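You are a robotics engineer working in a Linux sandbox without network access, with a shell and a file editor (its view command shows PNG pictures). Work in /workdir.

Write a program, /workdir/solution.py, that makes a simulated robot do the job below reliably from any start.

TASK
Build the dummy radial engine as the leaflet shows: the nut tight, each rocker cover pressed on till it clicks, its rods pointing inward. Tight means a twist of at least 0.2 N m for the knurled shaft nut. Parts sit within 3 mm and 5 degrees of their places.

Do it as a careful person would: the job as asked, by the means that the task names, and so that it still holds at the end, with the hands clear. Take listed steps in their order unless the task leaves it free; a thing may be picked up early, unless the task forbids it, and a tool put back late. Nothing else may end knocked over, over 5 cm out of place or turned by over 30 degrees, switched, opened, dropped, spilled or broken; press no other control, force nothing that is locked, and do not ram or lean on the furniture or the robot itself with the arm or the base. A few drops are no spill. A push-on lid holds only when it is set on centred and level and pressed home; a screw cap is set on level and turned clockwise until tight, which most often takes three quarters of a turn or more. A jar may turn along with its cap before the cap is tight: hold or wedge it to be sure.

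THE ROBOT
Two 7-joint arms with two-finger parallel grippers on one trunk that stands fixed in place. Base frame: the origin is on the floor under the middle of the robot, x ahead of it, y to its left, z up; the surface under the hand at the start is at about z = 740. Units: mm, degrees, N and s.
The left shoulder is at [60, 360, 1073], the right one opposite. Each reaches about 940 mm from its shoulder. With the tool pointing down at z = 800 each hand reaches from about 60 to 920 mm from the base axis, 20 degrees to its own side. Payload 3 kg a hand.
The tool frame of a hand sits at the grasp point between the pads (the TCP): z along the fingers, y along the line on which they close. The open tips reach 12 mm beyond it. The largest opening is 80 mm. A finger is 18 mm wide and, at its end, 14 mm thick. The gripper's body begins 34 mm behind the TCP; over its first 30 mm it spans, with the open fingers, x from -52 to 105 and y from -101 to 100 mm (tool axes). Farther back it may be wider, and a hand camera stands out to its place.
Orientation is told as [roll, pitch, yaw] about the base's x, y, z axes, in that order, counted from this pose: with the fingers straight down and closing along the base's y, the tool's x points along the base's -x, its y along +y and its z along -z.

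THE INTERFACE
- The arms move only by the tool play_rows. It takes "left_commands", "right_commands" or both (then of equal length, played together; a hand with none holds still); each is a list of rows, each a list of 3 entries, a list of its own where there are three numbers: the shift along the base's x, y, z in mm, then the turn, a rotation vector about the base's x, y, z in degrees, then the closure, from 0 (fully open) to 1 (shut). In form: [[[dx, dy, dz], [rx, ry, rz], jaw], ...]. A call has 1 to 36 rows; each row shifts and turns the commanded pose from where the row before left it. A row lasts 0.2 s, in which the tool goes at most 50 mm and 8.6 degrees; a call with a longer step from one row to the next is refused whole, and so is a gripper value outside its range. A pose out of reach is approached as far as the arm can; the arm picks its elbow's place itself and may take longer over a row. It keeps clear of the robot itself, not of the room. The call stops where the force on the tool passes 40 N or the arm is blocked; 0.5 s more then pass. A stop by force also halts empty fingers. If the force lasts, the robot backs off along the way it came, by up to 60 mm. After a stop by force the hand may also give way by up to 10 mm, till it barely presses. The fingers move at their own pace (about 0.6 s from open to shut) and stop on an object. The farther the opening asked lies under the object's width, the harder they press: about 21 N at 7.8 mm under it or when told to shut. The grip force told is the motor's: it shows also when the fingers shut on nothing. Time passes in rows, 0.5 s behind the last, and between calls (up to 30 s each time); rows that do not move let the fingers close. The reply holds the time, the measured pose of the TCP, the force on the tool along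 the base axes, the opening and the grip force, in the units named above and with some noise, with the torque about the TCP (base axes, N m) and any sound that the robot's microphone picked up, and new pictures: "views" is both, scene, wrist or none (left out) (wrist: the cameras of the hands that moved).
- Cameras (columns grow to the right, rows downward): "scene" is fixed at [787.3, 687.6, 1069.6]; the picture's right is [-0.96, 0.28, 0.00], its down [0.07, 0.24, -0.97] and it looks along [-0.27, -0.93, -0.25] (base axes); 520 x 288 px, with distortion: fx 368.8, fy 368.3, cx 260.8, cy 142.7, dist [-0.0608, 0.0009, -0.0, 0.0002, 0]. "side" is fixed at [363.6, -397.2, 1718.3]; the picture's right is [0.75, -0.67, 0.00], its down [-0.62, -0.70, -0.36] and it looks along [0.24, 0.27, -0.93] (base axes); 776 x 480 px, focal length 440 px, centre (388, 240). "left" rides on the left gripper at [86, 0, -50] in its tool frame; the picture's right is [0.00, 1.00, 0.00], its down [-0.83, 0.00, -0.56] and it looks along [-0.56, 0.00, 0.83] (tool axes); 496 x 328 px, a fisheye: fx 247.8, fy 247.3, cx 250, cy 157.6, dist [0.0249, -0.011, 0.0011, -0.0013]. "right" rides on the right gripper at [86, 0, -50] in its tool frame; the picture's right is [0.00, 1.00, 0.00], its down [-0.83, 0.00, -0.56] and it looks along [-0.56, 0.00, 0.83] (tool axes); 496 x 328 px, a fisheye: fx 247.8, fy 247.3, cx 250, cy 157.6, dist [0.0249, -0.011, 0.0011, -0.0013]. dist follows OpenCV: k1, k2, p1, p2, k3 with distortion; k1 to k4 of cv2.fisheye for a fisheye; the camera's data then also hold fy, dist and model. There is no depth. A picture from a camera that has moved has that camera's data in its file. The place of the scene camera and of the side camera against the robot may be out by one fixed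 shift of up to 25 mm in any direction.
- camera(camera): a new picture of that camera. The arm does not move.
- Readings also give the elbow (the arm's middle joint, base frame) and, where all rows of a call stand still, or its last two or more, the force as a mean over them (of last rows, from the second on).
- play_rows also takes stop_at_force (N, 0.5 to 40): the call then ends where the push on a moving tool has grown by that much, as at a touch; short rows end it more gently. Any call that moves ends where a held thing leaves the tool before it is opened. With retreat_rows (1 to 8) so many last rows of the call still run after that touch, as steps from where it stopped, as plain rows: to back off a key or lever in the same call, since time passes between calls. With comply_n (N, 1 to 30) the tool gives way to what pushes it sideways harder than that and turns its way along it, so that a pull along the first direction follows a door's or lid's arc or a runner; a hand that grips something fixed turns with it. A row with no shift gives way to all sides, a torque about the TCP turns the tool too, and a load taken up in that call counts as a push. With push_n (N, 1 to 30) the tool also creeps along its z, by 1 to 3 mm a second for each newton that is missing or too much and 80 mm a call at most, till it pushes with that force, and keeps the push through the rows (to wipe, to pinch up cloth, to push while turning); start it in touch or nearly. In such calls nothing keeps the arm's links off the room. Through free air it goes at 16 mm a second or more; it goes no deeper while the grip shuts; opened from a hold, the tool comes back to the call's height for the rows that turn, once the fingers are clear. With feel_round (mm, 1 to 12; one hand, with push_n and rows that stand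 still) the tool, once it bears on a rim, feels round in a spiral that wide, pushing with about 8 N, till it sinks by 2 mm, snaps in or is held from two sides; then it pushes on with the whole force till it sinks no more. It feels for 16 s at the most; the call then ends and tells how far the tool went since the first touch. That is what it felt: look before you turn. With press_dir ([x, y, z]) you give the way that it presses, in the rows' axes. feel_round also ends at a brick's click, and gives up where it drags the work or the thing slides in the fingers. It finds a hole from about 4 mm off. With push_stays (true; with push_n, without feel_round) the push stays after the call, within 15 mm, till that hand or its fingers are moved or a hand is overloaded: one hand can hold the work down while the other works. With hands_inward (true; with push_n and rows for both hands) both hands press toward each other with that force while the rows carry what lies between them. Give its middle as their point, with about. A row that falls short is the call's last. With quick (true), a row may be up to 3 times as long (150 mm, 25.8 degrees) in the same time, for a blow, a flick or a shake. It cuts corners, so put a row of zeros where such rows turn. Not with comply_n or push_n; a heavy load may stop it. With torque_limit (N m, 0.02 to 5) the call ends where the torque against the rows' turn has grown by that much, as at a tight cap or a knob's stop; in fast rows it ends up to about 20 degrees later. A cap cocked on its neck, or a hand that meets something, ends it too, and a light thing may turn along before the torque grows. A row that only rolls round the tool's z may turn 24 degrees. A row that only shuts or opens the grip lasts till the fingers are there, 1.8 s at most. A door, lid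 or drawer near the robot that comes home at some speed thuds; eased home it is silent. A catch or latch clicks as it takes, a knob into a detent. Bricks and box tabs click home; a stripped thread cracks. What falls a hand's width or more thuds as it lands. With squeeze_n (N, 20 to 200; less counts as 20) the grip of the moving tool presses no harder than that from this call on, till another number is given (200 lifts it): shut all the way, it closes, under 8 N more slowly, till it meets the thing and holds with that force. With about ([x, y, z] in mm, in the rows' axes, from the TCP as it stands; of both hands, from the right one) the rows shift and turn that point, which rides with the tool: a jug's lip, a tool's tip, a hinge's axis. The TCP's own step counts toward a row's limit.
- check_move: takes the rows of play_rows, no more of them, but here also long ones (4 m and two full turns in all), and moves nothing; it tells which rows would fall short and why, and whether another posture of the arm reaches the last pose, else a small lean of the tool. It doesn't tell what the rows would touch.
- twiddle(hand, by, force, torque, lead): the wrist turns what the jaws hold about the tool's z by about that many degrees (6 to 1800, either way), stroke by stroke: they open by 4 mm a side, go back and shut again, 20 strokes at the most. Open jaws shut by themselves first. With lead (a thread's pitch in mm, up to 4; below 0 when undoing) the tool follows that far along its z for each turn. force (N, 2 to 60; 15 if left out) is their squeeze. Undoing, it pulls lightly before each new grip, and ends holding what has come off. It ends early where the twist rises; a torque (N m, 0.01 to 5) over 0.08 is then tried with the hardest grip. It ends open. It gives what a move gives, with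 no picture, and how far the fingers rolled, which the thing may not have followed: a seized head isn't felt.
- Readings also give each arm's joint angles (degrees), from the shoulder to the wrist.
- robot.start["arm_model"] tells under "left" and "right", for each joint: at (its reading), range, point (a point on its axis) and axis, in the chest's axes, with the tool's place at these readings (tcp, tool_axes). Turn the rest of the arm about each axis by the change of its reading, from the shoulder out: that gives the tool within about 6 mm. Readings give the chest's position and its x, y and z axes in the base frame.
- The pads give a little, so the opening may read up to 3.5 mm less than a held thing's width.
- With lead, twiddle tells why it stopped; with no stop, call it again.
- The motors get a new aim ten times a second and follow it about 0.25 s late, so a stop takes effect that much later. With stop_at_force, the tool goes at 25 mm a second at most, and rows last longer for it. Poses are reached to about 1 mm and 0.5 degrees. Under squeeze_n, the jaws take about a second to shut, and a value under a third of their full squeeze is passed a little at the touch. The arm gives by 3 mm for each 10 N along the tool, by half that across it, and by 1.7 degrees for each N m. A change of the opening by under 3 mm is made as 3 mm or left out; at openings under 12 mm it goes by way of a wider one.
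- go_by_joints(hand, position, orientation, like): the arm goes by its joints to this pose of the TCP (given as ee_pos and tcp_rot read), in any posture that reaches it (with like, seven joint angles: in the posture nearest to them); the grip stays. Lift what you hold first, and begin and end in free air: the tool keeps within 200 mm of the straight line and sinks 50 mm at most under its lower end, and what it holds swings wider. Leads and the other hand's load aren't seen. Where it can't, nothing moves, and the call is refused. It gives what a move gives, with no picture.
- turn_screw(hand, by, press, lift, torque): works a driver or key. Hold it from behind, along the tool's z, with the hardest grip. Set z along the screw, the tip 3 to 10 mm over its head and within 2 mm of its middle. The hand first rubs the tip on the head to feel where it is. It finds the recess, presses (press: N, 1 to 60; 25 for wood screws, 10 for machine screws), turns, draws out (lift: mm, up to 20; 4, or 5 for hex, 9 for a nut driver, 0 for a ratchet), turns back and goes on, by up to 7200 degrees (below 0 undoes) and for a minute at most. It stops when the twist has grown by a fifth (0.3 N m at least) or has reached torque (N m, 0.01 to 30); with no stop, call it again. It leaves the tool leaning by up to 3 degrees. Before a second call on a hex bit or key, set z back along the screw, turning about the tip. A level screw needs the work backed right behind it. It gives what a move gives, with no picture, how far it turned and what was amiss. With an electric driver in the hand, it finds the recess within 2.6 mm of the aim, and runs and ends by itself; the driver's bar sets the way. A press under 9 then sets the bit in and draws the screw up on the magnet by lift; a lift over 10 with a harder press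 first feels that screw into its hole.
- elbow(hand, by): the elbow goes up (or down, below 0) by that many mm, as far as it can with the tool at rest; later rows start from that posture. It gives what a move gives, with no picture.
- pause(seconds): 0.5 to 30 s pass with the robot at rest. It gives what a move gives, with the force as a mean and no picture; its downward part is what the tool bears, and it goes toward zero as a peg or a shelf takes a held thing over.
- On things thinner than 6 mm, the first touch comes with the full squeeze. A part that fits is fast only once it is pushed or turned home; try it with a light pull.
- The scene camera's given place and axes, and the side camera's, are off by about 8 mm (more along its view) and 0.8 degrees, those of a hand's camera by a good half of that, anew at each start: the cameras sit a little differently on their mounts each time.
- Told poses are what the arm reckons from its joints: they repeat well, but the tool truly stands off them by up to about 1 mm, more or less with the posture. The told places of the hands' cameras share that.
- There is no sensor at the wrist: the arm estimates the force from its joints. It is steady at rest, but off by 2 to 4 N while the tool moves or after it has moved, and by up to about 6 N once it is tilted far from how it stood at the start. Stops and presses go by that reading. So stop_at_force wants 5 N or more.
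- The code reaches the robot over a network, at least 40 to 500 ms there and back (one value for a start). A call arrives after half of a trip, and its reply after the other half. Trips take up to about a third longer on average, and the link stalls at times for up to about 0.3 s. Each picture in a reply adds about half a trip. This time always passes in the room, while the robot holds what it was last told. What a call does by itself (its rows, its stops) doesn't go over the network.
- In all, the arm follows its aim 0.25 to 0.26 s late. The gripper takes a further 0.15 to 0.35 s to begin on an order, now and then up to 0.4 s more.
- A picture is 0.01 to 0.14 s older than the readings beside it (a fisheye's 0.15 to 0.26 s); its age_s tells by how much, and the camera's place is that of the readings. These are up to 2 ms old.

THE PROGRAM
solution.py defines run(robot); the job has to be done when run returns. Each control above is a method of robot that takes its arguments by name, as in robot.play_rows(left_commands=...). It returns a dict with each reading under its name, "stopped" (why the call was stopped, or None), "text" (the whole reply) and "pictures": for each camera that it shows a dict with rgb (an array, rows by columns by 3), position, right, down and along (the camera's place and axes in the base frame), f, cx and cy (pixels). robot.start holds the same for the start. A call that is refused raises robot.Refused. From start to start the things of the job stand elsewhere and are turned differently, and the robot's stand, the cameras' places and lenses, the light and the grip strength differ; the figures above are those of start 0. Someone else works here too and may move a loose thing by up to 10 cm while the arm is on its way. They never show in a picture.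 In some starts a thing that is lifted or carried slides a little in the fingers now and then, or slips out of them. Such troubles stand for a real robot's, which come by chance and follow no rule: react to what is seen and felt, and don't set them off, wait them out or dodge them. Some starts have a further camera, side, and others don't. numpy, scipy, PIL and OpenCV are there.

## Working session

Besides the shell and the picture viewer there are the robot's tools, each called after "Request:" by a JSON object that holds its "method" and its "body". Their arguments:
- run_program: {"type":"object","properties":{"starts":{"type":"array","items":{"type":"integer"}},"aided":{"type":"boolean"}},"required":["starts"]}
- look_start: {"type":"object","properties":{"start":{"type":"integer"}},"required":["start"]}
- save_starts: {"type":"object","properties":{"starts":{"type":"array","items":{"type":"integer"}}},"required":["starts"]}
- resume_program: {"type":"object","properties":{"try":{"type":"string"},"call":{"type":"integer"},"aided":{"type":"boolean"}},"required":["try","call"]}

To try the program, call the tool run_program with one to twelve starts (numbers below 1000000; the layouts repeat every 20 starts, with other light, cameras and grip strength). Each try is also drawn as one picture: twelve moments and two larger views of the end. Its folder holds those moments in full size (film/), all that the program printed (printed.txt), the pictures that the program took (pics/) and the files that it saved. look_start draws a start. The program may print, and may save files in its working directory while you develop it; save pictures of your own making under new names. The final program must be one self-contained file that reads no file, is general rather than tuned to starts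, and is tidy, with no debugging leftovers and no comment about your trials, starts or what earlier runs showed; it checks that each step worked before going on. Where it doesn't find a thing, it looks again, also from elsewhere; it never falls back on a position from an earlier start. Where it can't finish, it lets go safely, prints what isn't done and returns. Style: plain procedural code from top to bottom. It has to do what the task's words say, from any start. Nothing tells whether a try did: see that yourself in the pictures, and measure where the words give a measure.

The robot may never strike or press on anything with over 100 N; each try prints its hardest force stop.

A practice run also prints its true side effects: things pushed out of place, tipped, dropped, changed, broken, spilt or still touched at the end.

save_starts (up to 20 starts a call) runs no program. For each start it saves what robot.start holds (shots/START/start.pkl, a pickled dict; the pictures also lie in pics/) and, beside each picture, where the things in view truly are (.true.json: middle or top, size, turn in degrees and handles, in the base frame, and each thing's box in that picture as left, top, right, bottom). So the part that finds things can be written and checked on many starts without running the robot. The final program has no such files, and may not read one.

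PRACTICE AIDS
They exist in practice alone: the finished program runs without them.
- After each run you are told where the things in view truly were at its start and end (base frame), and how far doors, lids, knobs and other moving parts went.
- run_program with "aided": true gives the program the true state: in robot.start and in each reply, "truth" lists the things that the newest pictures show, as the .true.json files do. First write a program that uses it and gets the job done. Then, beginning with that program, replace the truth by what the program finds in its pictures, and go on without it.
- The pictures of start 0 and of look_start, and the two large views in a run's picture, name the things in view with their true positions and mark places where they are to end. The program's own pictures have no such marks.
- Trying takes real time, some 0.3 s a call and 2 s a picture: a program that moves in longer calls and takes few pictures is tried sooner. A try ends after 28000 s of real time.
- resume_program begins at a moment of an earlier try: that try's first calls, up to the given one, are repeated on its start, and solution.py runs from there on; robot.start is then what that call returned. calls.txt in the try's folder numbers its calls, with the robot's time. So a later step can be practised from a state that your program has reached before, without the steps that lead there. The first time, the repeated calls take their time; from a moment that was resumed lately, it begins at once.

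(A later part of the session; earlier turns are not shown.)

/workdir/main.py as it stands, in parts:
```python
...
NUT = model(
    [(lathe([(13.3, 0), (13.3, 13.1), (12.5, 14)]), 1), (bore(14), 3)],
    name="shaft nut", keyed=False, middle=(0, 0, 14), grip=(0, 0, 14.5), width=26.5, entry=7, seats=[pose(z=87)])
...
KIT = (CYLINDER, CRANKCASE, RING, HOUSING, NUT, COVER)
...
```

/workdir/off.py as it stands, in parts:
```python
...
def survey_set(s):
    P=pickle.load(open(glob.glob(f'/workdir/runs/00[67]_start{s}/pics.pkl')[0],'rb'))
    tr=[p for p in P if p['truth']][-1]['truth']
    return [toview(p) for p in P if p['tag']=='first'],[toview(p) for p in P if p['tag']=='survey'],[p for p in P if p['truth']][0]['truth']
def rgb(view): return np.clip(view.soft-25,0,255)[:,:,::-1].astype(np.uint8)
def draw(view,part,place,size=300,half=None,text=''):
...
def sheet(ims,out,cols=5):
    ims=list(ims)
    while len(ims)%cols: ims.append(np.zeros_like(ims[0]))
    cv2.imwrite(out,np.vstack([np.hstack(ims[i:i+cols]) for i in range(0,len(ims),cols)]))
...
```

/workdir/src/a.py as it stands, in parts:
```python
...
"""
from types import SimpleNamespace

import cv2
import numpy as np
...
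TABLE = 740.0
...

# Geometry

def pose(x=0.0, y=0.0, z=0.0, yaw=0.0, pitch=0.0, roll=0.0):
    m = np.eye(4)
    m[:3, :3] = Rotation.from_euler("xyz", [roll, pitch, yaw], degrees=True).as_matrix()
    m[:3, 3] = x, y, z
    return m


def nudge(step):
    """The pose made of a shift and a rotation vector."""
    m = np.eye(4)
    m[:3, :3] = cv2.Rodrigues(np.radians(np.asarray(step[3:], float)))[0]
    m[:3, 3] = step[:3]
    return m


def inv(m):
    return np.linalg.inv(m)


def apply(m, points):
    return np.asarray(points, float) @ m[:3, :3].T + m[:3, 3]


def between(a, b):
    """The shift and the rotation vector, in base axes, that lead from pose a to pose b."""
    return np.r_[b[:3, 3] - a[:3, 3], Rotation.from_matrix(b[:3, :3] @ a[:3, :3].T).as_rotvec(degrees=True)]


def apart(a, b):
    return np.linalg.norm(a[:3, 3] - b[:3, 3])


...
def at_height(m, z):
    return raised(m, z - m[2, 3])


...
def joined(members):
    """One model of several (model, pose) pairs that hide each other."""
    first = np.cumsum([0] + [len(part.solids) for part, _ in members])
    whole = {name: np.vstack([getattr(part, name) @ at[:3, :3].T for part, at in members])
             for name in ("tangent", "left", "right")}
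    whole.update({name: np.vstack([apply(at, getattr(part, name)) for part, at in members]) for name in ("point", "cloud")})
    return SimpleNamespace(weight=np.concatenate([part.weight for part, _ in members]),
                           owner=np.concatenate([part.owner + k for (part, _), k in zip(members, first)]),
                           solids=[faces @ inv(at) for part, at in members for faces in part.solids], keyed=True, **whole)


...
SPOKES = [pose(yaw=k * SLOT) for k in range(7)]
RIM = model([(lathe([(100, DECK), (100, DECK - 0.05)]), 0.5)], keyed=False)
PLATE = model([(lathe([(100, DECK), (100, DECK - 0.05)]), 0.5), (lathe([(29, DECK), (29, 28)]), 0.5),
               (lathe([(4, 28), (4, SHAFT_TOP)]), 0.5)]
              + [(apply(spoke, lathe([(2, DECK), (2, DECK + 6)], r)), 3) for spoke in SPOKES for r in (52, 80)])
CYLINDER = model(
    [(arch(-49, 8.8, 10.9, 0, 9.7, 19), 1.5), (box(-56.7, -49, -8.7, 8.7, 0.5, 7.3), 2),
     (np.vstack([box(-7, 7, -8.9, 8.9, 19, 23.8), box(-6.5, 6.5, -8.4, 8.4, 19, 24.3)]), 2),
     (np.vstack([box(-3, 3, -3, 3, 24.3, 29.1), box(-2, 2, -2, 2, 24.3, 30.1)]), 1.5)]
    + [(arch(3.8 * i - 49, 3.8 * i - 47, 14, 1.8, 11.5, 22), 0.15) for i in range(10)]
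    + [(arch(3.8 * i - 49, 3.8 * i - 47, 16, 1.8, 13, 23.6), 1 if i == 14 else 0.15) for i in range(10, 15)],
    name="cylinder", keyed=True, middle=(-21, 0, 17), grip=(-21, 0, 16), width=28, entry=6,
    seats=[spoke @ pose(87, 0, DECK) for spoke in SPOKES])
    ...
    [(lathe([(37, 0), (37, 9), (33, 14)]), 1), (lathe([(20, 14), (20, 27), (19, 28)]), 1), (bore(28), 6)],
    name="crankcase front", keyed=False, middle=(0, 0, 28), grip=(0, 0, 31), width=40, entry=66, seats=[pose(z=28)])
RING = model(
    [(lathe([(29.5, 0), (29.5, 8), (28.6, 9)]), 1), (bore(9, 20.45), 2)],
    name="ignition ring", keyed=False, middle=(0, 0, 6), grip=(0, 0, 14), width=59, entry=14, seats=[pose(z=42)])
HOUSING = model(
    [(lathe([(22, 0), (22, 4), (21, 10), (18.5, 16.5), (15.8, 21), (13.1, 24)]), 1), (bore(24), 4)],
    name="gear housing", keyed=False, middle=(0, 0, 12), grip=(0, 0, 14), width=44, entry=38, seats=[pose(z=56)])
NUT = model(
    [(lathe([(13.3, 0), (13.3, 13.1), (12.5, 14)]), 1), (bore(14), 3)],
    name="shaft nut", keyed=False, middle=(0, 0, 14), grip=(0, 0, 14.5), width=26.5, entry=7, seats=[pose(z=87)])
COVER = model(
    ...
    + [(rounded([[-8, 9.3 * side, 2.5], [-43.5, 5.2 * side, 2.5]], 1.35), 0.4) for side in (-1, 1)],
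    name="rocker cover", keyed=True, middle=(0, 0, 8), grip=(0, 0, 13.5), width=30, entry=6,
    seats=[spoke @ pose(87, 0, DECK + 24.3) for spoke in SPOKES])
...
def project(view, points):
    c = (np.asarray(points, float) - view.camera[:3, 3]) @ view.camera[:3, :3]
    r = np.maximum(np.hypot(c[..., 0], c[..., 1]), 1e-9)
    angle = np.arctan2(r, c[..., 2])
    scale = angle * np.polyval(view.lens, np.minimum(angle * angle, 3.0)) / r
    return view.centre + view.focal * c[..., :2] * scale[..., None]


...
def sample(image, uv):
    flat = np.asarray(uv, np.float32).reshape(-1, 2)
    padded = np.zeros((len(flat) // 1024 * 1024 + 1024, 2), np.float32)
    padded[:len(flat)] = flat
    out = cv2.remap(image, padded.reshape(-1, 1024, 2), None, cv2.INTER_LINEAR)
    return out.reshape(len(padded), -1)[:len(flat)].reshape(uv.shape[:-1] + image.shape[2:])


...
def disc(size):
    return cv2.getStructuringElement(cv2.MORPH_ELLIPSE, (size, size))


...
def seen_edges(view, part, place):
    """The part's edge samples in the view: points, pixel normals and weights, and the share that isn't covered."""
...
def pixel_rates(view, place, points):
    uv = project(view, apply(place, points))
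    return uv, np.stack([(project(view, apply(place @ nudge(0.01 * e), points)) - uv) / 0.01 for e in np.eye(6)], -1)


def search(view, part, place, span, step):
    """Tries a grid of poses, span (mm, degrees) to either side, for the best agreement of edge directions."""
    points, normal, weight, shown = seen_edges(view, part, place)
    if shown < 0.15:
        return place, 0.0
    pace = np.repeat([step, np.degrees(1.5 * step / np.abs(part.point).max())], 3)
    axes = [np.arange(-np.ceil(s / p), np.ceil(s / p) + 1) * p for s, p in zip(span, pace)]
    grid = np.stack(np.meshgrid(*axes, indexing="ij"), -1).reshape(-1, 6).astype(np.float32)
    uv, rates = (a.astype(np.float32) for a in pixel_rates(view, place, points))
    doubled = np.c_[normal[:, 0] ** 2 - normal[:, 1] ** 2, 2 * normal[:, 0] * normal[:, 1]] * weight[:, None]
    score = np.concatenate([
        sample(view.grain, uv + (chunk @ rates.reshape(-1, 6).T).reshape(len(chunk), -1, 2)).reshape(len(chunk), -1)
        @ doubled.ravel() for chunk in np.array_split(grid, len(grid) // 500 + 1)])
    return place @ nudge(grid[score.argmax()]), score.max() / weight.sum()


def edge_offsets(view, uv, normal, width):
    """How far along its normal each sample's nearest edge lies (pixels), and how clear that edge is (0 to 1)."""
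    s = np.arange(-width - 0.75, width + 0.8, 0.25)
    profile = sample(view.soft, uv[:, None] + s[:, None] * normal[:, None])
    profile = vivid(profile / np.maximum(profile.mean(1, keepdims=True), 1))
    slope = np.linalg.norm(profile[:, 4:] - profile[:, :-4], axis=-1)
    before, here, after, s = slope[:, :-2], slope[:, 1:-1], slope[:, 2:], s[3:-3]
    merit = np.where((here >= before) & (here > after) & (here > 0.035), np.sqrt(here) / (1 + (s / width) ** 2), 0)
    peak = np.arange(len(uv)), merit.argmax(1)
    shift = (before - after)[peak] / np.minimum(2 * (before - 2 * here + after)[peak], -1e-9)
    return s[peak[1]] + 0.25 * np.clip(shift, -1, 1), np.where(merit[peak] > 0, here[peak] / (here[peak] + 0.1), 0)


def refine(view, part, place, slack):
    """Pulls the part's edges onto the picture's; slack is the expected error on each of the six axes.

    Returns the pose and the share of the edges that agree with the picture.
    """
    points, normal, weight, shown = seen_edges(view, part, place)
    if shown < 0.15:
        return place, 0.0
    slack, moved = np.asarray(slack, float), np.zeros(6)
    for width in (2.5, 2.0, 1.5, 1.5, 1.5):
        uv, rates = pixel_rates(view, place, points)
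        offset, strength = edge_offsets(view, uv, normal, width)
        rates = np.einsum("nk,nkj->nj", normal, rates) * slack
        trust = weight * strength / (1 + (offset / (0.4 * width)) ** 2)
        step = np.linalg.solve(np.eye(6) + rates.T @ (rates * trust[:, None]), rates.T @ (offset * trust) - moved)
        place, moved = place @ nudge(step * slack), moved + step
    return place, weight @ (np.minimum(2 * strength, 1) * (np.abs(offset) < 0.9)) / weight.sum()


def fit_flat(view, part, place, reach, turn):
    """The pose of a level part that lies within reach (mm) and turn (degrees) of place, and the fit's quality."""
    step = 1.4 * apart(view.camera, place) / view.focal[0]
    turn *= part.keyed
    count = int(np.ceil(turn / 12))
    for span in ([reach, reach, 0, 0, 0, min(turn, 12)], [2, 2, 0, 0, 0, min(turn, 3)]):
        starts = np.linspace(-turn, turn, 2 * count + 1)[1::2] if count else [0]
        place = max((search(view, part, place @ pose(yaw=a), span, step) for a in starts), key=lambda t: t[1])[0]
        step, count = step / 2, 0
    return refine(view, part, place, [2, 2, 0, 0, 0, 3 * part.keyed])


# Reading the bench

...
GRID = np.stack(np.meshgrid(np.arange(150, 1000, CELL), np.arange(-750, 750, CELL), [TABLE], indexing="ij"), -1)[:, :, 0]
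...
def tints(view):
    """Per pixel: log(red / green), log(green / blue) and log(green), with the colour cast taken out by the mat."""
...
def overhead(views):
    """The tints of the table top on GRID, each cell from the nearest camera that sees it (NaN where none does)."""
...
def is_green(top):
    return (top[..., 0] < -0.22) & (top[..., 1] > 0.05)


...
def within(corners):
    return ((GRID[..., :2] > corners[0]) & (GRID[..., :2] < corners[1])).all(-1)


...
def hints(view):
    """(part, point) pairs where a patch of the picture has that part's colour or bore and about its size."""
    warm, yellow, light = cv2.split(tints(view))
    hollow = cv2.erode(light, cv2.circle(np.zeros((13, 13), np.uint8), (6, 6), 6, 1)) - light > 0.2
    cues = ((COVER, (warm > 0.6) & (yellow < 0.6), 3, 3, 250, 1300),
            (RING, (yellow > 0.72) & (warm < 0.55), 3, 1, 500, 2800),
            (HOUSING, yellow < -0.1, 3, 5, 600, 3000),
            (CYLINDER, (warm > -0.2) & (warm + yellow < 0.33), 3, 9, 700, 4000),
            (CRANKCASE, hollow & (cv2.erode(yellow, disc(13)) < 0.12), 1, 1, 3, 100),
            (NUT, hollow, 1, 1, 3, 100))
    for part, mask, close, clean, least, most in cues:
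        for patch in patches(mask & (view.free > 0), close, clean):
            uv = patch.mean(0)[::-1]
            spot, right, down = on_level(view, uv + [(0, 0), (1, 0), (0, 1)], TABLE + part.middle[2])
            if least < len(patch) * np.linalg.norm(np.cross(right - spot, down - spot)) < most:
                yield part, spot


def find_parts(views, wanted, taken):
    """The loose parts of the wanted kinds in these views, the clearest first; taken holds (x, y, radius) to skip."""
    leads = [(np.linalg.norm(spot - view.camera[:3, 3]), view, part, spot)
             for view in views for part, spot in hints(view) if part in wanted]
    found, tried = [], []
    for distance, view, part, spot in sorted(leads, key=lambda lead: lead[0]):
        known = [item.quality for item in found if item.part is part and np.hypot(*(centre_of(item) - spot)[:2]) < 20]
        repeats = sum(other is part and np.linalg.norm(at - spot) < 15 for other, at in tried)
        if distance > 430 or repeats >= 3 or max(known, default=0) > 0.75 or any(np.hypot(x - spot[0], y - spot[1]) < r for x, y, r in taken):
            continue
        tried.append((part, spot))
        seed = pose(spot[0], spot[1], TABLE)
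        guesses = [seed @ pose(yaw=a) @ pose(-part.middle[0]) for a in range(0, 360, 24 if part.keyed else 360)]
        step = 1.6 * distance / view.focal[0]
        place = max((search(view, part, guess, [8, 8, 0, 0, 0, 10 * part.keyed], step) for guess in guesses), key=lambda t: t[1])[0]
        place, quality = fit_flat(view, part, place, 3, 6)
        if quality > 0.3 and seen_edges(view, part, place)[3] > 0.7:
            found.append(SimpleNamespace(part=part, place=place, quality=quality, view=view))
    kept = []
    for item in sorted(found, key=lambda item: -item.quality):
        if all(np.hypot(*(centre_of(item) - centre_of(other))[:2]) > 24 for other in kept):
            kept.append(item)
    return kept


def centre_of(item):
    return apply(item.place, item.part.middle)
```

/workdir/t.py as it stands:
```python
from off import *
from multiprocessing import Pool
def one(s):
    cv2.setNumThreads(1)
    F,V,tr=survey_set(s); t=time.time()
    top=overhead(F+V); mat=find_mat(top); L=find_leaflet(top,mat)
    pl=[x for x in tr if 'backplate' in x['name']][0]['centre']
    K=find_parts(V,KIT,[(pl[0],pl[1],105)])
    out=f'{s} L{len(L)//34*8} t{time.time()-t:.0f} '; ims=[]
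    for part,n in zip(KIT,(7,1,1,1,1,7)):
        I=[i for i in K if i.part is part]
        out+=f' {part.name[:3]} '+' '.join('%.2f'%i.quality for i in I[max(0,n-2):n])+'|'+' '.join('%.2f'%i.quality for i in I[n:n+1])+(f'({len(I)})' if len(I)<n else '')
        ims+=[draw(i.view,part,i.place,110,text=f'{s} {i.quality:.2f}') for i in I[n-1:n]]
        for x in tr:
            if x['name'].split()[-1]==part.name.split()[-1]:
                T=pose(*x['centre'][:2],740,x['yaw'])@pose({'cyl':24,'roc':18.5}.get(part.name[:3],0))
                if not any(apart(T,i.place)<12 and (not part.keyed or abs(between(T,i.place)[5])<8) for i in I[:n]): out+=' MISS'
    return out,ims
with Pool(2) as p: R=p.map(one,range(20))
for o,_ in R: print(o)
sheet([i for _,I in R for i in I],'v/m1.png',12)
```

View /workdir/v/m1.png

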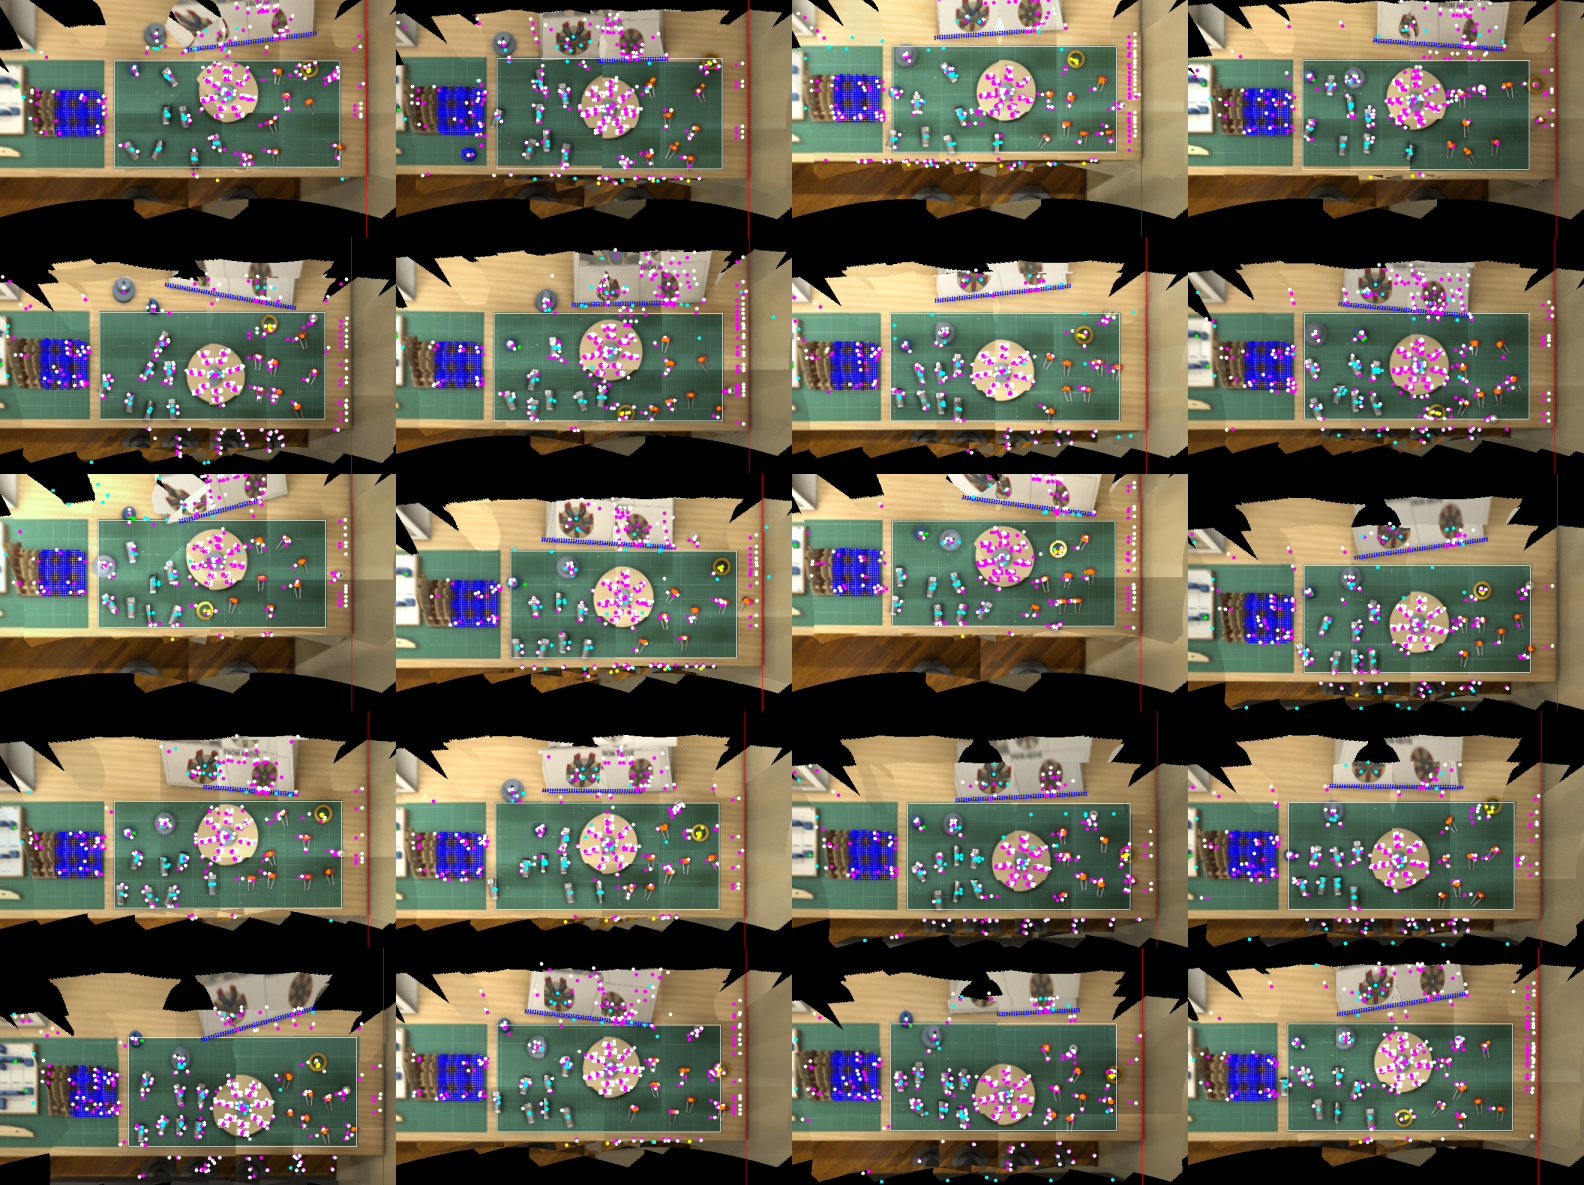

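```bash
cd /workdir && python - <<'EOF'
s=open('src/a.py').read()
s=s.replace("from types import SimpleNamespace\n\n","").replace("SimpleNamespace","Record")
s=s.replace("\n\n# Geometry\n",'''

class Record:
    """A plain bundle of named values."""

    def __init__(self, **values):
        self.__dict__.update(values)


# Geometry
''')
open('src/a.py','w').write(s)
EOF
OMP_NUM_THREADS=1 python t.py 2>&1 | tail -22
```

```text
0 L248 t4  cyl 0.82 0.77|0.35 cra 0.81|0.47 ign 0.93| gea 0.91| sha 0.89|0.71 roc 0.97 0.97|
1 L440 t6  cyl 0.80 0.80|0.63 MISS cra 0.76|0.58 MISS ign 0.86| gea 0.99| sha 0.91|0.74 roc 0.99 0.98|
2 L448 t5  cyl 0.78 0.77|0.51 cra 0.83|0.49 ign 0.84| gea 0.91| sha 0.86|0.75 roc 0.92 0.88|
3 L448 t5  cyl 0.79|(6) MISS cra 0.76|0.56 ign 0.77| gea 0.91| sha 0.93|0.87 roc 0.97 0.93|
4 L440 t4  cyl 0.85 0.84| cra 0.87|0.62 ign 0.95| gea 0.95| sha 0.90|0.71 roc 0.97 0.96|
5 L256 t5  cyl 0.81 0.59|0.54 MISS cra 0.80|0.55 ign 0.93| gea 0.98| sha 0.93|0.82 roc 0.99 0.97|
6 L408 t5  cyl 0.84 0.81|0.56 cra 0.77|0.50 ign 0.86| gea 0.98| sha 0.89|0.72 roc 0.99 0.98|
7 L448 t6  cyl 0.81 0.78|0.57 cra 0.85|0.52 ign 0.85| gea 0.84| sha 0.83|0.75 roc 0.85 0.84|
8 L200 t5  cyl 0.76 0.75|0.47 cra 0.87|0.53 ign 0.82| gea 0.88| sha 0.87|0.70 roc 0.93 0.79|
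9 L448 t6  cyl 0.81 0.81|0.64 MISS cra 0.82|0.52 ign 0.76|0.37 gea 1.00| sha 0.90|0.77 roc 0.91 0.90|
10 L272 t5  cyl 0.76 0.75|0.35 cra 0.94|0.60 ign 0.82| gea |(0) MISS sha 0.87|0.85 roc 0.93 0.84|
11 L448 t6  cyl 0.85 0.85|0.57 cra 0.81|0.59 ign 0.92| gea 0.95| sha 0.81|0.70 roc 0.98 0.95|
12 L200 t5  cyl 0.83 0.82|0.63 cra 0.78|0.45 ign 0.92| gea 1.00| sha 0.92|0.75 roc 0.98 0.96|
13 L528 t5  cyl 0.79 0.61|0.58 MISS cra 0.80|0.57 ign 0.76| gea 0.96| sha 0.88|0.82 roc 0.90 0.83|
14 L448 t6  cyl 0.81 0.79|0.58 cra 0.83|0.56 ign 0.75| gea 0.92| sha 0.92|0.68 roc 0.84 0.79|
15 L424 t5  cyl 0.81 0.79|0.61 cra 0.83|0.58 ign 0.89| gea 0.97| sha 0.93|0.74 roc 0.98 0.97|
16 L392 t6  cyl 0.81 0.78|0.44 cra 0.82|0.62 ign 0.87| gea 0.91| sha 0.87|0.76 roc 0.99 0.98|
17 L440 t6  cyl 0.80 0.79|0.55 cra 0.81|0.52 ign 0.85| gea 0.87| sha 0.89|0.70 roc 0.94 0.93|
18 L456 t5  cyl 0.84 0.81|0.47 cra 0.81|0.61 ign 0.78| gea 0.95| sha 0.88|0.70 roc 0.90 0.88|
19 L392 t4  cyl 0.78 0.77|0.63 cra 0.76|0.63 ign 0.79| gea 1.00| sha 0.93|0.78 roc 0.97 0.95|
```

```bash
cd /workdir && cat > t2.py <<'EOF'
from off import *
from multiprocessing import Pool
def one(s):
    cv2.setNumThreads(1)
    F,V,tr=survey_set(s); t=time.time()
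    pl=[x for x in tr if 'backplate' in x['name']][0]['centre']
    K=find_parts(V,KIT,[(pl[0],pl[1],105)]); ims=[]
    for part,n in zip(KIT,(7,1,1,1,1,7)):
        I=[i for i in K if i.part is part]
        if part is NUT: ims+=[draw(i.view,part,i.place,150,half=30,text=f'{s} {i.quality:.2f}') for i in I[:2]]
        for x in tr:
            if x['name'].split()[-1]==part.name.split()[-1]:
                T=pose(*x['centre'][:2],740,x['yaw'])@pose({'cyl':24,'roc':18.5}.get(part.name[:3],0))
                if not any(apart(T,i.place)<12 and (not part.keyed or abs(between(T,i.place)[5])<8) for i in I[:n]):
                    for v in sorted([v for v in V if seen_edges(v,part,T)[3]>.6],key=lambda v:apart(v.camera,T))[:2]:
                        ims.append(draw(v,part,T,150,half=60,text=f'{s} MISS {apart(v.camera,T):.0f}'))
    return ims
with Pool(2) as p: R=p.map(one,(1,3,5,9,10,13))
sheet([i for I in R for i in I],'v/m1.png',9)
EOF
OMP_NUM_THREADS=1 python t2.py
```

```text
(no output)
```

View /workdir/v/m1.png

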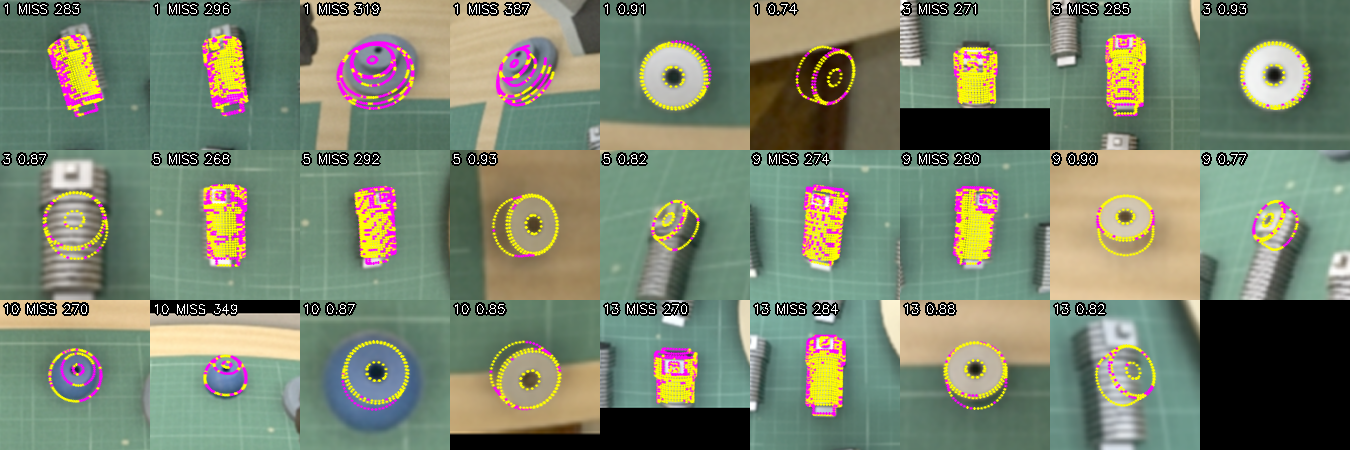

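```bash
cd /workdir && python - <<'EOF'
s=open('src/a.py').read()
s=s.replace('''    return place, weight @ (np.minimum(2 * strength, 1) * (np.abs(offset) < 0.9)) / weight.sum()
''','''    grain = sample(view.grain, uv)
    parallel = (grain * doubled(normal)).sum(1) > 0.5 * np.linalg.norm(grain, axis=1)
    return place, weight @ (np.minimum(2 * strength, 1) * (np.abs(offset) < 0.9) * parallel) / weight.sum()
''')
s=s.replace('''    doubled = np.c_[normal[:, 0] ** 2 - normal[:, 1] ** 2, 2 * normal[:, 0] * normal[:, 1]] * weight[:, None]
''','''    expected = (doubled(normal) * weight[:, None]).ravel()
''').replace("@ doubled.ravel() for","@ expected for")
s=s.replace('''def search(view,''','''def doubled(normal):
    """Directions with their angle doubled, so that opposite ones are alike."""
    return np.c_[normal[:, 0] ** 2 - normal[:, 1] ** 2, 2 * normal[:, 0] * normal[:, 1]]


def search(view,''')
s=s.replace('''            (HOUSING, yellow < -0.1, 3, 5, 600, 3000),
''','''            (HOUSING, yellow < -0.1, 3, 5, 600, 3000),
            (HOUSING, hollow & (cv2.erode(yellow, disc(13)) < 0), 1, 1, 3, 100),
''')
open('src/a.py','w').write(s)
EOF
cat > t2.py <<'EOF'
from off import *
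import main
ims=[]
for s in (3,5,9,13):
    F,V,tr=survey_set(s)
    pl=[x for x in tr if 'backplate' in x['name']][0]['centre']
    K=find_parts(V,[CYLINDER],[(pl[0],pl[1],105)])
    for x in tr:
        if 'cyl' in x['name']:
            T=pose(*x['centre'][:2],740,x['yaw'])@pose(24)
            if not any(apart(T,i.place)<12 and abs(between(T,i.place)[5])<8 for i in K[:7]):
                print(s,[(between(T,i.place)[[0,1,5]].round(),round(i.quality,2)) for i in K if apart(T,i.place)<60])
                for v in sorted(V,key=lambda v:apart(v.camera,T))[:4]:
                    print('  ',round(apart(v.camera,T)),round(seen_edges(v,CYLINDER,T)[3],2),[apply(inv(T),p).round() for k,p in hints(v) if k is CYLINDER and np.linalg.norm(p-apply(T,CYLINDER.middle))<45], round(fit_flat(v,CYLINDER,T,12,10)[1],2))
                v=sorted([v for v in V if seen_edges(v,CYLINDER,T)[3]>.9],key=lambda v:apart(v.camera,T))[0]
                w,y,l=cv2.split(tints(v)); im=rgb(v).copy(); im[(w>-.2)&(w+y<.33)]//=np.uint8([1,3,1]); ims.append(im)
sheet(ims,'v/m1.png',2)
EOF
OMP_NUM_THREADS=1 python t2.py
```

```text
Traceback (most recent call last):
  File "/workdir/t2.py", line 17, in <module>
    sheet(ims,'v/m1.png',2)
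    ~~~~~^^^^^^^^^^^^^^^^^^
  File "/workdir/off.py", line 28, in sheet
    cv2.imwrite(out,np.vstack([np.hstack(ims[i:i+cols]) for i in range(0,len(ims),cols)]))
                    ~~~~~~~~~^^^^^^^^^^^^^^^^^^^^^^^^^^^^^^^^^^^^^^^^^^^^^^^^^^^^^^^^^^^^
ValueError: need at least one array to concatenate
```

```bash
cd /workdir && OMP_NUM_THREADS=1 python t.py 2>&1 | tail -22
```

```text
0 L248 t6  cyl 0.60 0.58| cra 0.80| ign 0.93| gea 0.91| sha 0.89|0.56 roc 0.92 0.91|
1 L440 t8  cyl 0.61 0.57|0.41 MISS cra 0.75|0.36 MISS ign 0.86| gea 0.99| sha 0.91|0.49 roc 0.96 0.89|
2 L448 t8  cyl 0.55 0.53| cra 0.80| ign 0.84| gea 0.90| sha 0.84|0.58 roc 0.88 0.83|
3 L448 t7  cyl 0.60 0.60| cra 0.76|0.37 ign 0.77| gea 0.91|0.43 sha 0.93|0.57 roc 0.94 0.86|
4 L440 t7  cyl 0.67 0.66| cra 0.87|0.37 ign 0.95| gea 0.94| sha 0.89|0.49 roc 0.91 0.89|
5 L256 t7  cyl 0.63 0.61|0.31 cra 0.79|0.39 ign 0.93| gea 0.98| sha 0.92|0.51 roc 0.94 0.90|
6 L408 t6  cyl 0.66 0.63|0.34 cra 0.76|0.32 ign 0.86| gea 0.97| sha 0.87|0.49 roc 0.92 0.82|
7 L448 t9  cyl 0.58 0.54|0.35 cra 0.84|0.36 ign 0.85| gea 0.84|0.44 sha 0.83|0.50 roc 0.82 0.79|
8 L200 t7  cyl 0.52 0.51|0.31 cra 0.84| ign 0.82| gea 0.88|0.40 sha 0.87|0.45 roc 0.92 0.91|
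9 L448 t9  cyl 0.62 0.62|0.33 cra 0.81|0.38 ign 0.76| gea 1.00|0.37 sha 0.88|0.55 roc 0.82 0.79|
10 L272 t7  cyl 0.56 0.55|0.30 cra 0.92|0.36 ign 0.82| gea 0.41| MISS sha 0.87|0.83 roc 0.85 0.77|
11 L448 t9  cyl 0.67 0.63|0.31 cra 0.80|0.41 ign 0.92| gea 0.95|0.34 sha 0.80|0.49 roc 0.92 0.88|
12 L200 t7  cyl 0.67 0.62|0.41 cra 0.76| ign 0.92| gea 1.00| sha 0.92|0.55 roc 0.95 0.86|
13 L528 t7  cyl 0.63 0.63|0.33 cra 0.78| ign 0.76| gea 0.96| sha 0.86|0.47 roc 0.80 0.77|
14 L448 t9  cyl 0.65 0.60|0.34 cra 0.82|0.40 ign 0.74| gea 0.92| sha 0.92|0.47 roc 0.80 0.77|
15 L424 t8  cyl 0.64 0.60|0.38 cra 0.80|0.34 ign 0.89| gea 0.97| sha 0.92|0.56 roc 0.96 0.85|
16 L392 t7  cyl 0.60 0.56| cra 0.81|0.40 ign 0.87| gea 0.95| sha 0.86|0.52 roc 0.94 0.87|
17 L440 t7  cyl 0.58 0.58|0.32 cra 0.80|0.35 ign 0.85| gea 0.86| sha 0.86|0.45 roc 0.88 0.82|
18 L456 t8  cyl 0.65 0.65| cra 0.80|0.38 ign 0.78| gea 0.92| sha 0.88|0.49 roc 0.86 0.75|
19 L392 t7  cyl 0.59 0.52|0.34 cra 0.76|0.34 ign 0.79| gea 1.00| sha 0.93|0.49 roc 0.95 0.93|
```

```bash
cd /workdir && cat > t2.py <<'EOF'
from off import *
F,V,tr=survey_set(10); ims=[]
x=[x for x in tr if 'hous' in x['name']][0]; T=pose(*x['centre'][:2],740)
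for v in sorted(V,key=lambda v:apart(v.camera,T))[:3]:
    p,q=fit_flat(v,HOUSING,T,10,0)
    print(round(apart(v.camera,T)),round(seen_edges(v,HOUSING,T)[3],2),[(k.name,apply(inv(T),p).round()) for k,p in hints(v) if np.linalg.norm(p-apply(T,HOUSING.middle))<45],q,between(T,p),sample(tints(v),project(v,apply(T,[[12,0,22],[-12,0,22],[0,12,22]]))))
EOF
python t2.py
```

```text
270 1.0 [('gear housing', array([-2.,  3., 12.])), ('gear housing', array([ 2.,  1., 12.])), ('crankcase front', array([-2.,  3., 28.])), ('shaft nut', array([ 2.,  1., 14.]))] 0.7989950333038824 [0.04 2.4  0.   0.   0.   0.  ] [[-0.24 -0.3   4.43]
 [-0.29 -0.34  4.68]
 [-0.28 -0.36  4.63]]
349 1.0 [('gear housing', array([-11.,   2.,  12.])), ('gear housing', array([ 4.,  0., 12.])), ('crankcase front', array([-11.,   2.,  28.])), ('shaft nut', array([ 2.,  0., 14.]))] 0.814477942763421 [-6.9   1.48  0.    0.    0.    0.  ] [[-0.31  0.18  5.02]
 [-0.34 -0.4   4.76]
 [-0.3  -0.27  4.87]]
379 0.05 [] 0.0 [0. 0. 0. 0. 0. 0.] [[-0.24  0.21  5.03]
 [ 0.04  0.12  4.92]
 [ 0.03  0.16  4.94]]
```

```bash
cd /workdir && df -h . | tail -1 && python - <<'EOF'
s=open('src/a.py').read()
# search on a fixed number of samples, one general fit
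a=s.index('def search(view'); b=s.index('def edge_offsets')
s=s[:a]+'''def search(view, part, place, span, pixels):
    """Tries a grid of poses, span (mm, degrees) to either side, for the best agreement of edge directions."""
    points, normal, weight, shown = seen_edges(view, part, place)
    if shown < 0.15:
        return place, 0.0
    chosen = np.searchsorted(np.cumsum(weight), (np.arange(240) + 0.5) / 240 * weight.sum())
    uv, rates = (a.astype(np.float32) for a in pixel_rates(view, place, points[chosen]))
    paces = pixels / np.maximum(np.sqrt((rates ** 2).sum(1).mean(0)), 0.05)
    axes = [np.linspace(-s, s, 2 * int(np.ceil(s / pace)) + 1) for s, pace in zip(span, paces)]
    grid = np.stack(np.meshgrid(*axes, indexing="ij"), -1).reshape(-1, 6).astype(np.float32)
    expected = doubled(normal[chosen]).ravel().astype(np.float32)
    score = np.concatenate([
        sample(view.grain, uv + (chunk @ rates.reshape(-1, 6).T).reshape(len(chunk), -1, 2)).reshape(len(chunk), -1)
        @ expected for chunk in np.array_split(grid, len(grid) // 2000 + 1)])
    return place @ nudge(grid[score.argmax()]), score.max() / len(chosen)


'''+s[b:]
a=s.index('def fit_flat'); b=s.index('# Reading the bench')
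s=s[:a]+'''def fit(view, part, place, span, slack=None):
    """The part's pose within span (x, y, z, roll, pitch, yaw in its own axes) of place, and the fit's quality."""
    span = np.multiply(span, [1, 1, 1, 1, 1, part.keyed])
    turns = np.linspace(-span[5], span[5], 2 * max(int(np.ceil(span[5] / 12)), 1) + 1)[1::2]
    middle = np.eye(4) if part.middle is None else pose(*part.middle)
    starts = [place @ middle @ pose(yaw=turn) @ inv(middle) for turn in turns]
    place = max((search(view, part, start, np.minimum(span, [99] * 5 + [12]), 1.8) for start in starts), key=lambda t: t[1])[0]
    place = search(view, part, place, np.minimum(span, 2), 0.9)[0]
    return refine(view, part, place, np.multiply(np.minimum(span, 2) if slack is None else slack, [1, 1, 1, 1, 1, part.keyed]))


'''+s[b:]
a=s.index('def find_parts'); b=s.index('def centre_of')
s=s[:a]+'''def find_parts(views, wanted, engine):
    """The loose parts of the wanted kinds that these views show beside the engine, the clearest first."""
    leads = [(np.linalg.norm(spot - view.camera[:3, 3]), view, part, spot) for view in views for part, spot in hints(view)
             if part in wanted and np.hypot(*(spot - engine[:3, 3])[:2]) > 105]
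    found, tried = [], []
    for distance, view, part, spot in sorted(leads, key=lambda lead: lead[0]):
        if distance > 430 or sum(other is part and np.linalg.norm(at - spot) < 15 for other, at in tried) >= 3:
            continue
        tried.append((part, spot))
        place, quality = fit(view, part, pose(spot[0] - part.middle[0], spot[1], TABLE), (9, 9, 0, 0, 0, 180))
        if quality > part.sure and seen_edges(view, part, place)[3] > 0.7:
            found.append(Record(part=part, place=place, quality=quality, view=view))
    kept = []
    for item in sorted(found, key=lambda item: (item.part is NUT, -item.quality)):
        if all(np.hypot(*(centre_of(item) - centre_of(other))[:2]) > 24 for other in kept):
            kept.append(item)
    return kept


def find_engine(views, mat, engine):
    """The pose of the engine, which is the widest thing on the mat, and the fit's quality."""
    top = overhead(views)
    covered = within(mat) & np.isfinite(top[..., 0]) & ~is_green(top)
    width = cv2.distanceTransform(covered.astype(np.uint8), cv2.DIST_L2, 5)
    seed = pose(*GRID[np.unravel_index(width.argmax(), width.shape)])
    views = sorted(views, key=lambda view: -seen_edges(view, RIM, seed)[3] / apart(view.camera, seed))[:2]
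    rims = [fit(view, RIM, seed, (30, 30, 8, 0, 0, 0))[0] for view in views]
    place, quality = max((fit(view, engine, rim, (3, 3, 0, 0, 0, 180), (2, 2, 2, 0, 0, 2)) for view, rim in zip(views, rims)),
                         key=lambda t: t[1])
    return at_height(place, TABLE), quality


'''+s[b:]
s=s.replace("keyed=True, **whole)","keyed=True, middle=None, **whole)")
s=s.replace("0.5)], keyed=False)","0.5)], keyed=False, middle=None)")
s=s.replace("for r in (52, 80)])\n","for r in (52, 80)],\n              keyed=True, middle=None)\n")
s=s.replace('grip=(-21, 0, 16), width=28, entry=6,','grip=(-21, 0, 16), width=28, entry=6, sure=0.45,\n    endwise=(-20, 21, 58),')
s=s.replace('grip=(0, 0, 31), width=40, entry=66,','grip=(0, 0, 33), width=40, entry=66, sure=0.55,\n   ')
s=s.replace('grip=(0, 0, 14), width=59, entry=14,','grip=(0, 0, 15), width=59, entry=14, sure=0.55,\n   ')
s=s.replace('width=44, entry=38,','width=44, entry=38, sure=0.6,\n   ')
s=s.replace('width=26.5, entry=7,','width=26.5, entry=7, sure=0.65,\n   ')
s=s.replace('width=30, entry=6,','width=30, entry=6, sure=0.6,\n    endwise=(0, 17.5, 16),')
open('src/a.py','w').write(s)
EOF
sed -i 's/\[(pl\[0\],pl\[1\],105)\])/pose(pl[0],pl[1],740)); E,q=find_engine(V,mat,PLATE)/; s/t{time.time()-t:.0f} /t{time.time()-t:.0f} E{(E[:2,3]-pl[:2]).round()}{q:.2f}/' t.py; OMP_NUM_THREADS=1 python t.py 2>&1 | tail -22
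sed -n 1,30p meas.py
```

```text
/dev/vda        252G  2.2G   80G   3% /
0 L248 t5 E[0. 1.]0.84 cyl 0.61 0.56| cra 0.80| ign 0.93| gea 0.93| sha 0.89| roc 0.92 0.91|
1 L440 t7 E[ 9. -4.]0.84 cyl 0.62 0.58| cra 0.88| ign 0.88| gea 1.00| sha 0.94| roc 0.96 0.96|
2 L448 t7 E[ 0. -2.]0.83 cyl 0.55 0.55| cra 0.80| ign 0.82| gea 0.92| sha 0.84| roc 0.89 0.86|
3 L448 t6 E[5. 1.]0.85 cyl 0.60 0.60| cra 0.86| ign 0.82| gea 0.93|0.72 sha |(0) roc 0.94 0.92|
4 L440 t6 E[ 4. -1.]0.85 cyl 0.67 0.66| cra 0.87| ign 0.94| gea 0.95| sha 0.90| roc 0.96 0.92|
5 L256 t7 E[-3.  6.]0.84 cyl 0.63 0.61| cra 0.89| ign 0.95| gea 0.98| sha 0.92| roc 0.95 0.89|
6 L408 t6 E[-1.  2.]0.85 cyl 0.66 0.65| cra 0.89| ign 0.92| gea 1.00| sha 0.87| roc 0.93 0.91|
7 L448 t7 E[ 3. -6.]0.84 cyl 0.58 0.54| cra 0.87| ign 0.86| gea 0.98| sha 0.83| roc 0.82 0.82|
8 L200 t6 E[-1. -3.]0.83 cyl 0.52 0.51| cra 0.84| ign 0.88| gea 0.88| sha 0.88| roc 0.94 0.93|
9 L448 t8 E[-4. -1.]0.85 cyl 0.62 0.62| cra 0.83| ign 0.88| gea 1.00| sha 0.88| roc 0.89 0.83|
10 L272 t7 E[0. 3.]0.85 cyl 0.56 0.56| cra 0.92| ign 0.86| gea 0.83| sha 0.86| roc 0.91 0.90|
11 L448 t7 E[-1. -5.]0.84 cyl 0.67 0.62| cra 0.86| ign 0.91| gea 0.97| sha 0.86| roc 0.94 0.92|
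12 L200 t6 E[2. 0.]0.85 cyl 0.65 0.62| cra 0.87| ign 0.91| gea 1.00| sha 0.92| roc 0.96 0.95|
13 L528 t6 E[-2. -1.]0.84 cyl 0.64 0.63| cra 0.85| ign 0.76| gea 1.00| sha 0.86| roc 0.83 0.81|
14 L448 t7 E[-4. -1.]0.84 cyl 0.64 0.61| cra 0.90| ign 0.76| gea 0.97| sha 0.92| roc 0.80 0.78|
15 L424 t7 E[-2. -4.]0.85 cyl 0.63 0.60| cra 0.91| ign 0.91| gea 0.99| sha 0.92| roc 0.95 0.92|
16 L392 t6 E[ 3. -2.]0.85 cyl 0.59 0.57| cra 0.91| ign 0.91| gea 0.95| sha 0.89| roc 0.95 0.94|
17 L440 t6 E[-3. -6.]0.84 cyl 0.58 0.57| cra 0.88| ign 0.86| gea 0.94| sha 0.88| roc 0.94 0.85|
18 L456 t7 E[-0.  2.]0.86 cyl 0.65 0.64| cra 0.80| ign 0.78| gea 0.92| sha 0.92| roc 0.87 0.75|
19 L392 t6 E[ 2. -3.]0.85 cyl 0.60 0.53| cra 0.83| ign 0.91| gea 1.00| sha 0.97| roc 0.95 0.94|
import pickle,cv2,numpy as np
from geo import *
from ba import fixcam
def loadset(s):
    P=pickle.load(open(f'/workdir/runs/004_start{s}/pics.pkl','rb')); v=pickle.load(open(f'/workdir/cal{s}.pkl','rb'))
    out=[]
    for p in P:
        L=p['cam']=='left'; q=fixcam(p,v[12:18] if L else v[6:12])
        q['position']=q['position']-np.array([0,0,v[5]+v[20]*L-763.0])
        out.append(q)
    return out,v
def frame(x,y,yaw,z=740):
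    a=np.radians(yaw); return np.array([x,y,z]),np.array([[np.cos(a),-np.sin(a),0],[np.sin(a),np.cos(a),0],[0,0,1]])
def plane(p,F,o,u,v,ur,vr,s=8,grid=5):
    us=np.arange(ur[0],ur[1],1/s); vs=np.arange(vr[1],vr[0],-1/s)
    U,V=np.meshgrid(us,vs)
    W=np.array(o)+U[...,None]*np.array(u)+V[...,None]*np.array(v)
    uv=proj(p,F[0]+W@F[1].T).astype(np.float32)
    im=cv2.remap(p['rgb'],uv[...,0],uv[...,1],cv2.INTER_LANCZOS4)[:,:,::-1].copy()
    im=(255*(im/255.)**0.75).astype(np.uint8)
    if grid:
      for a in range(int(np.ceil(ur[0]/grid))*grid,int(ur[1]),grid):
        for b in range(int(np.ceil(vr[0]/grid))*grid,int(vr[1]),grid):
            cv2.circle(im,(int((a-ur[0])*s),int((vr[1]-b)*s)),2 if a==0 or b==0 else 1,(0,255,255) if a%10==0 and b%10==0 else (0,128,255),-1)
    return im
def near(p,name,i=None):
    c=[t for t in p['truth'] if name in t['name']]
    d=[np.linalg.norm(proj(p,np.array(t['centre']))-[250,157]) for t in c]
    return c[int(np.argmin(d))]
from scipy.optimize import least_squares
```

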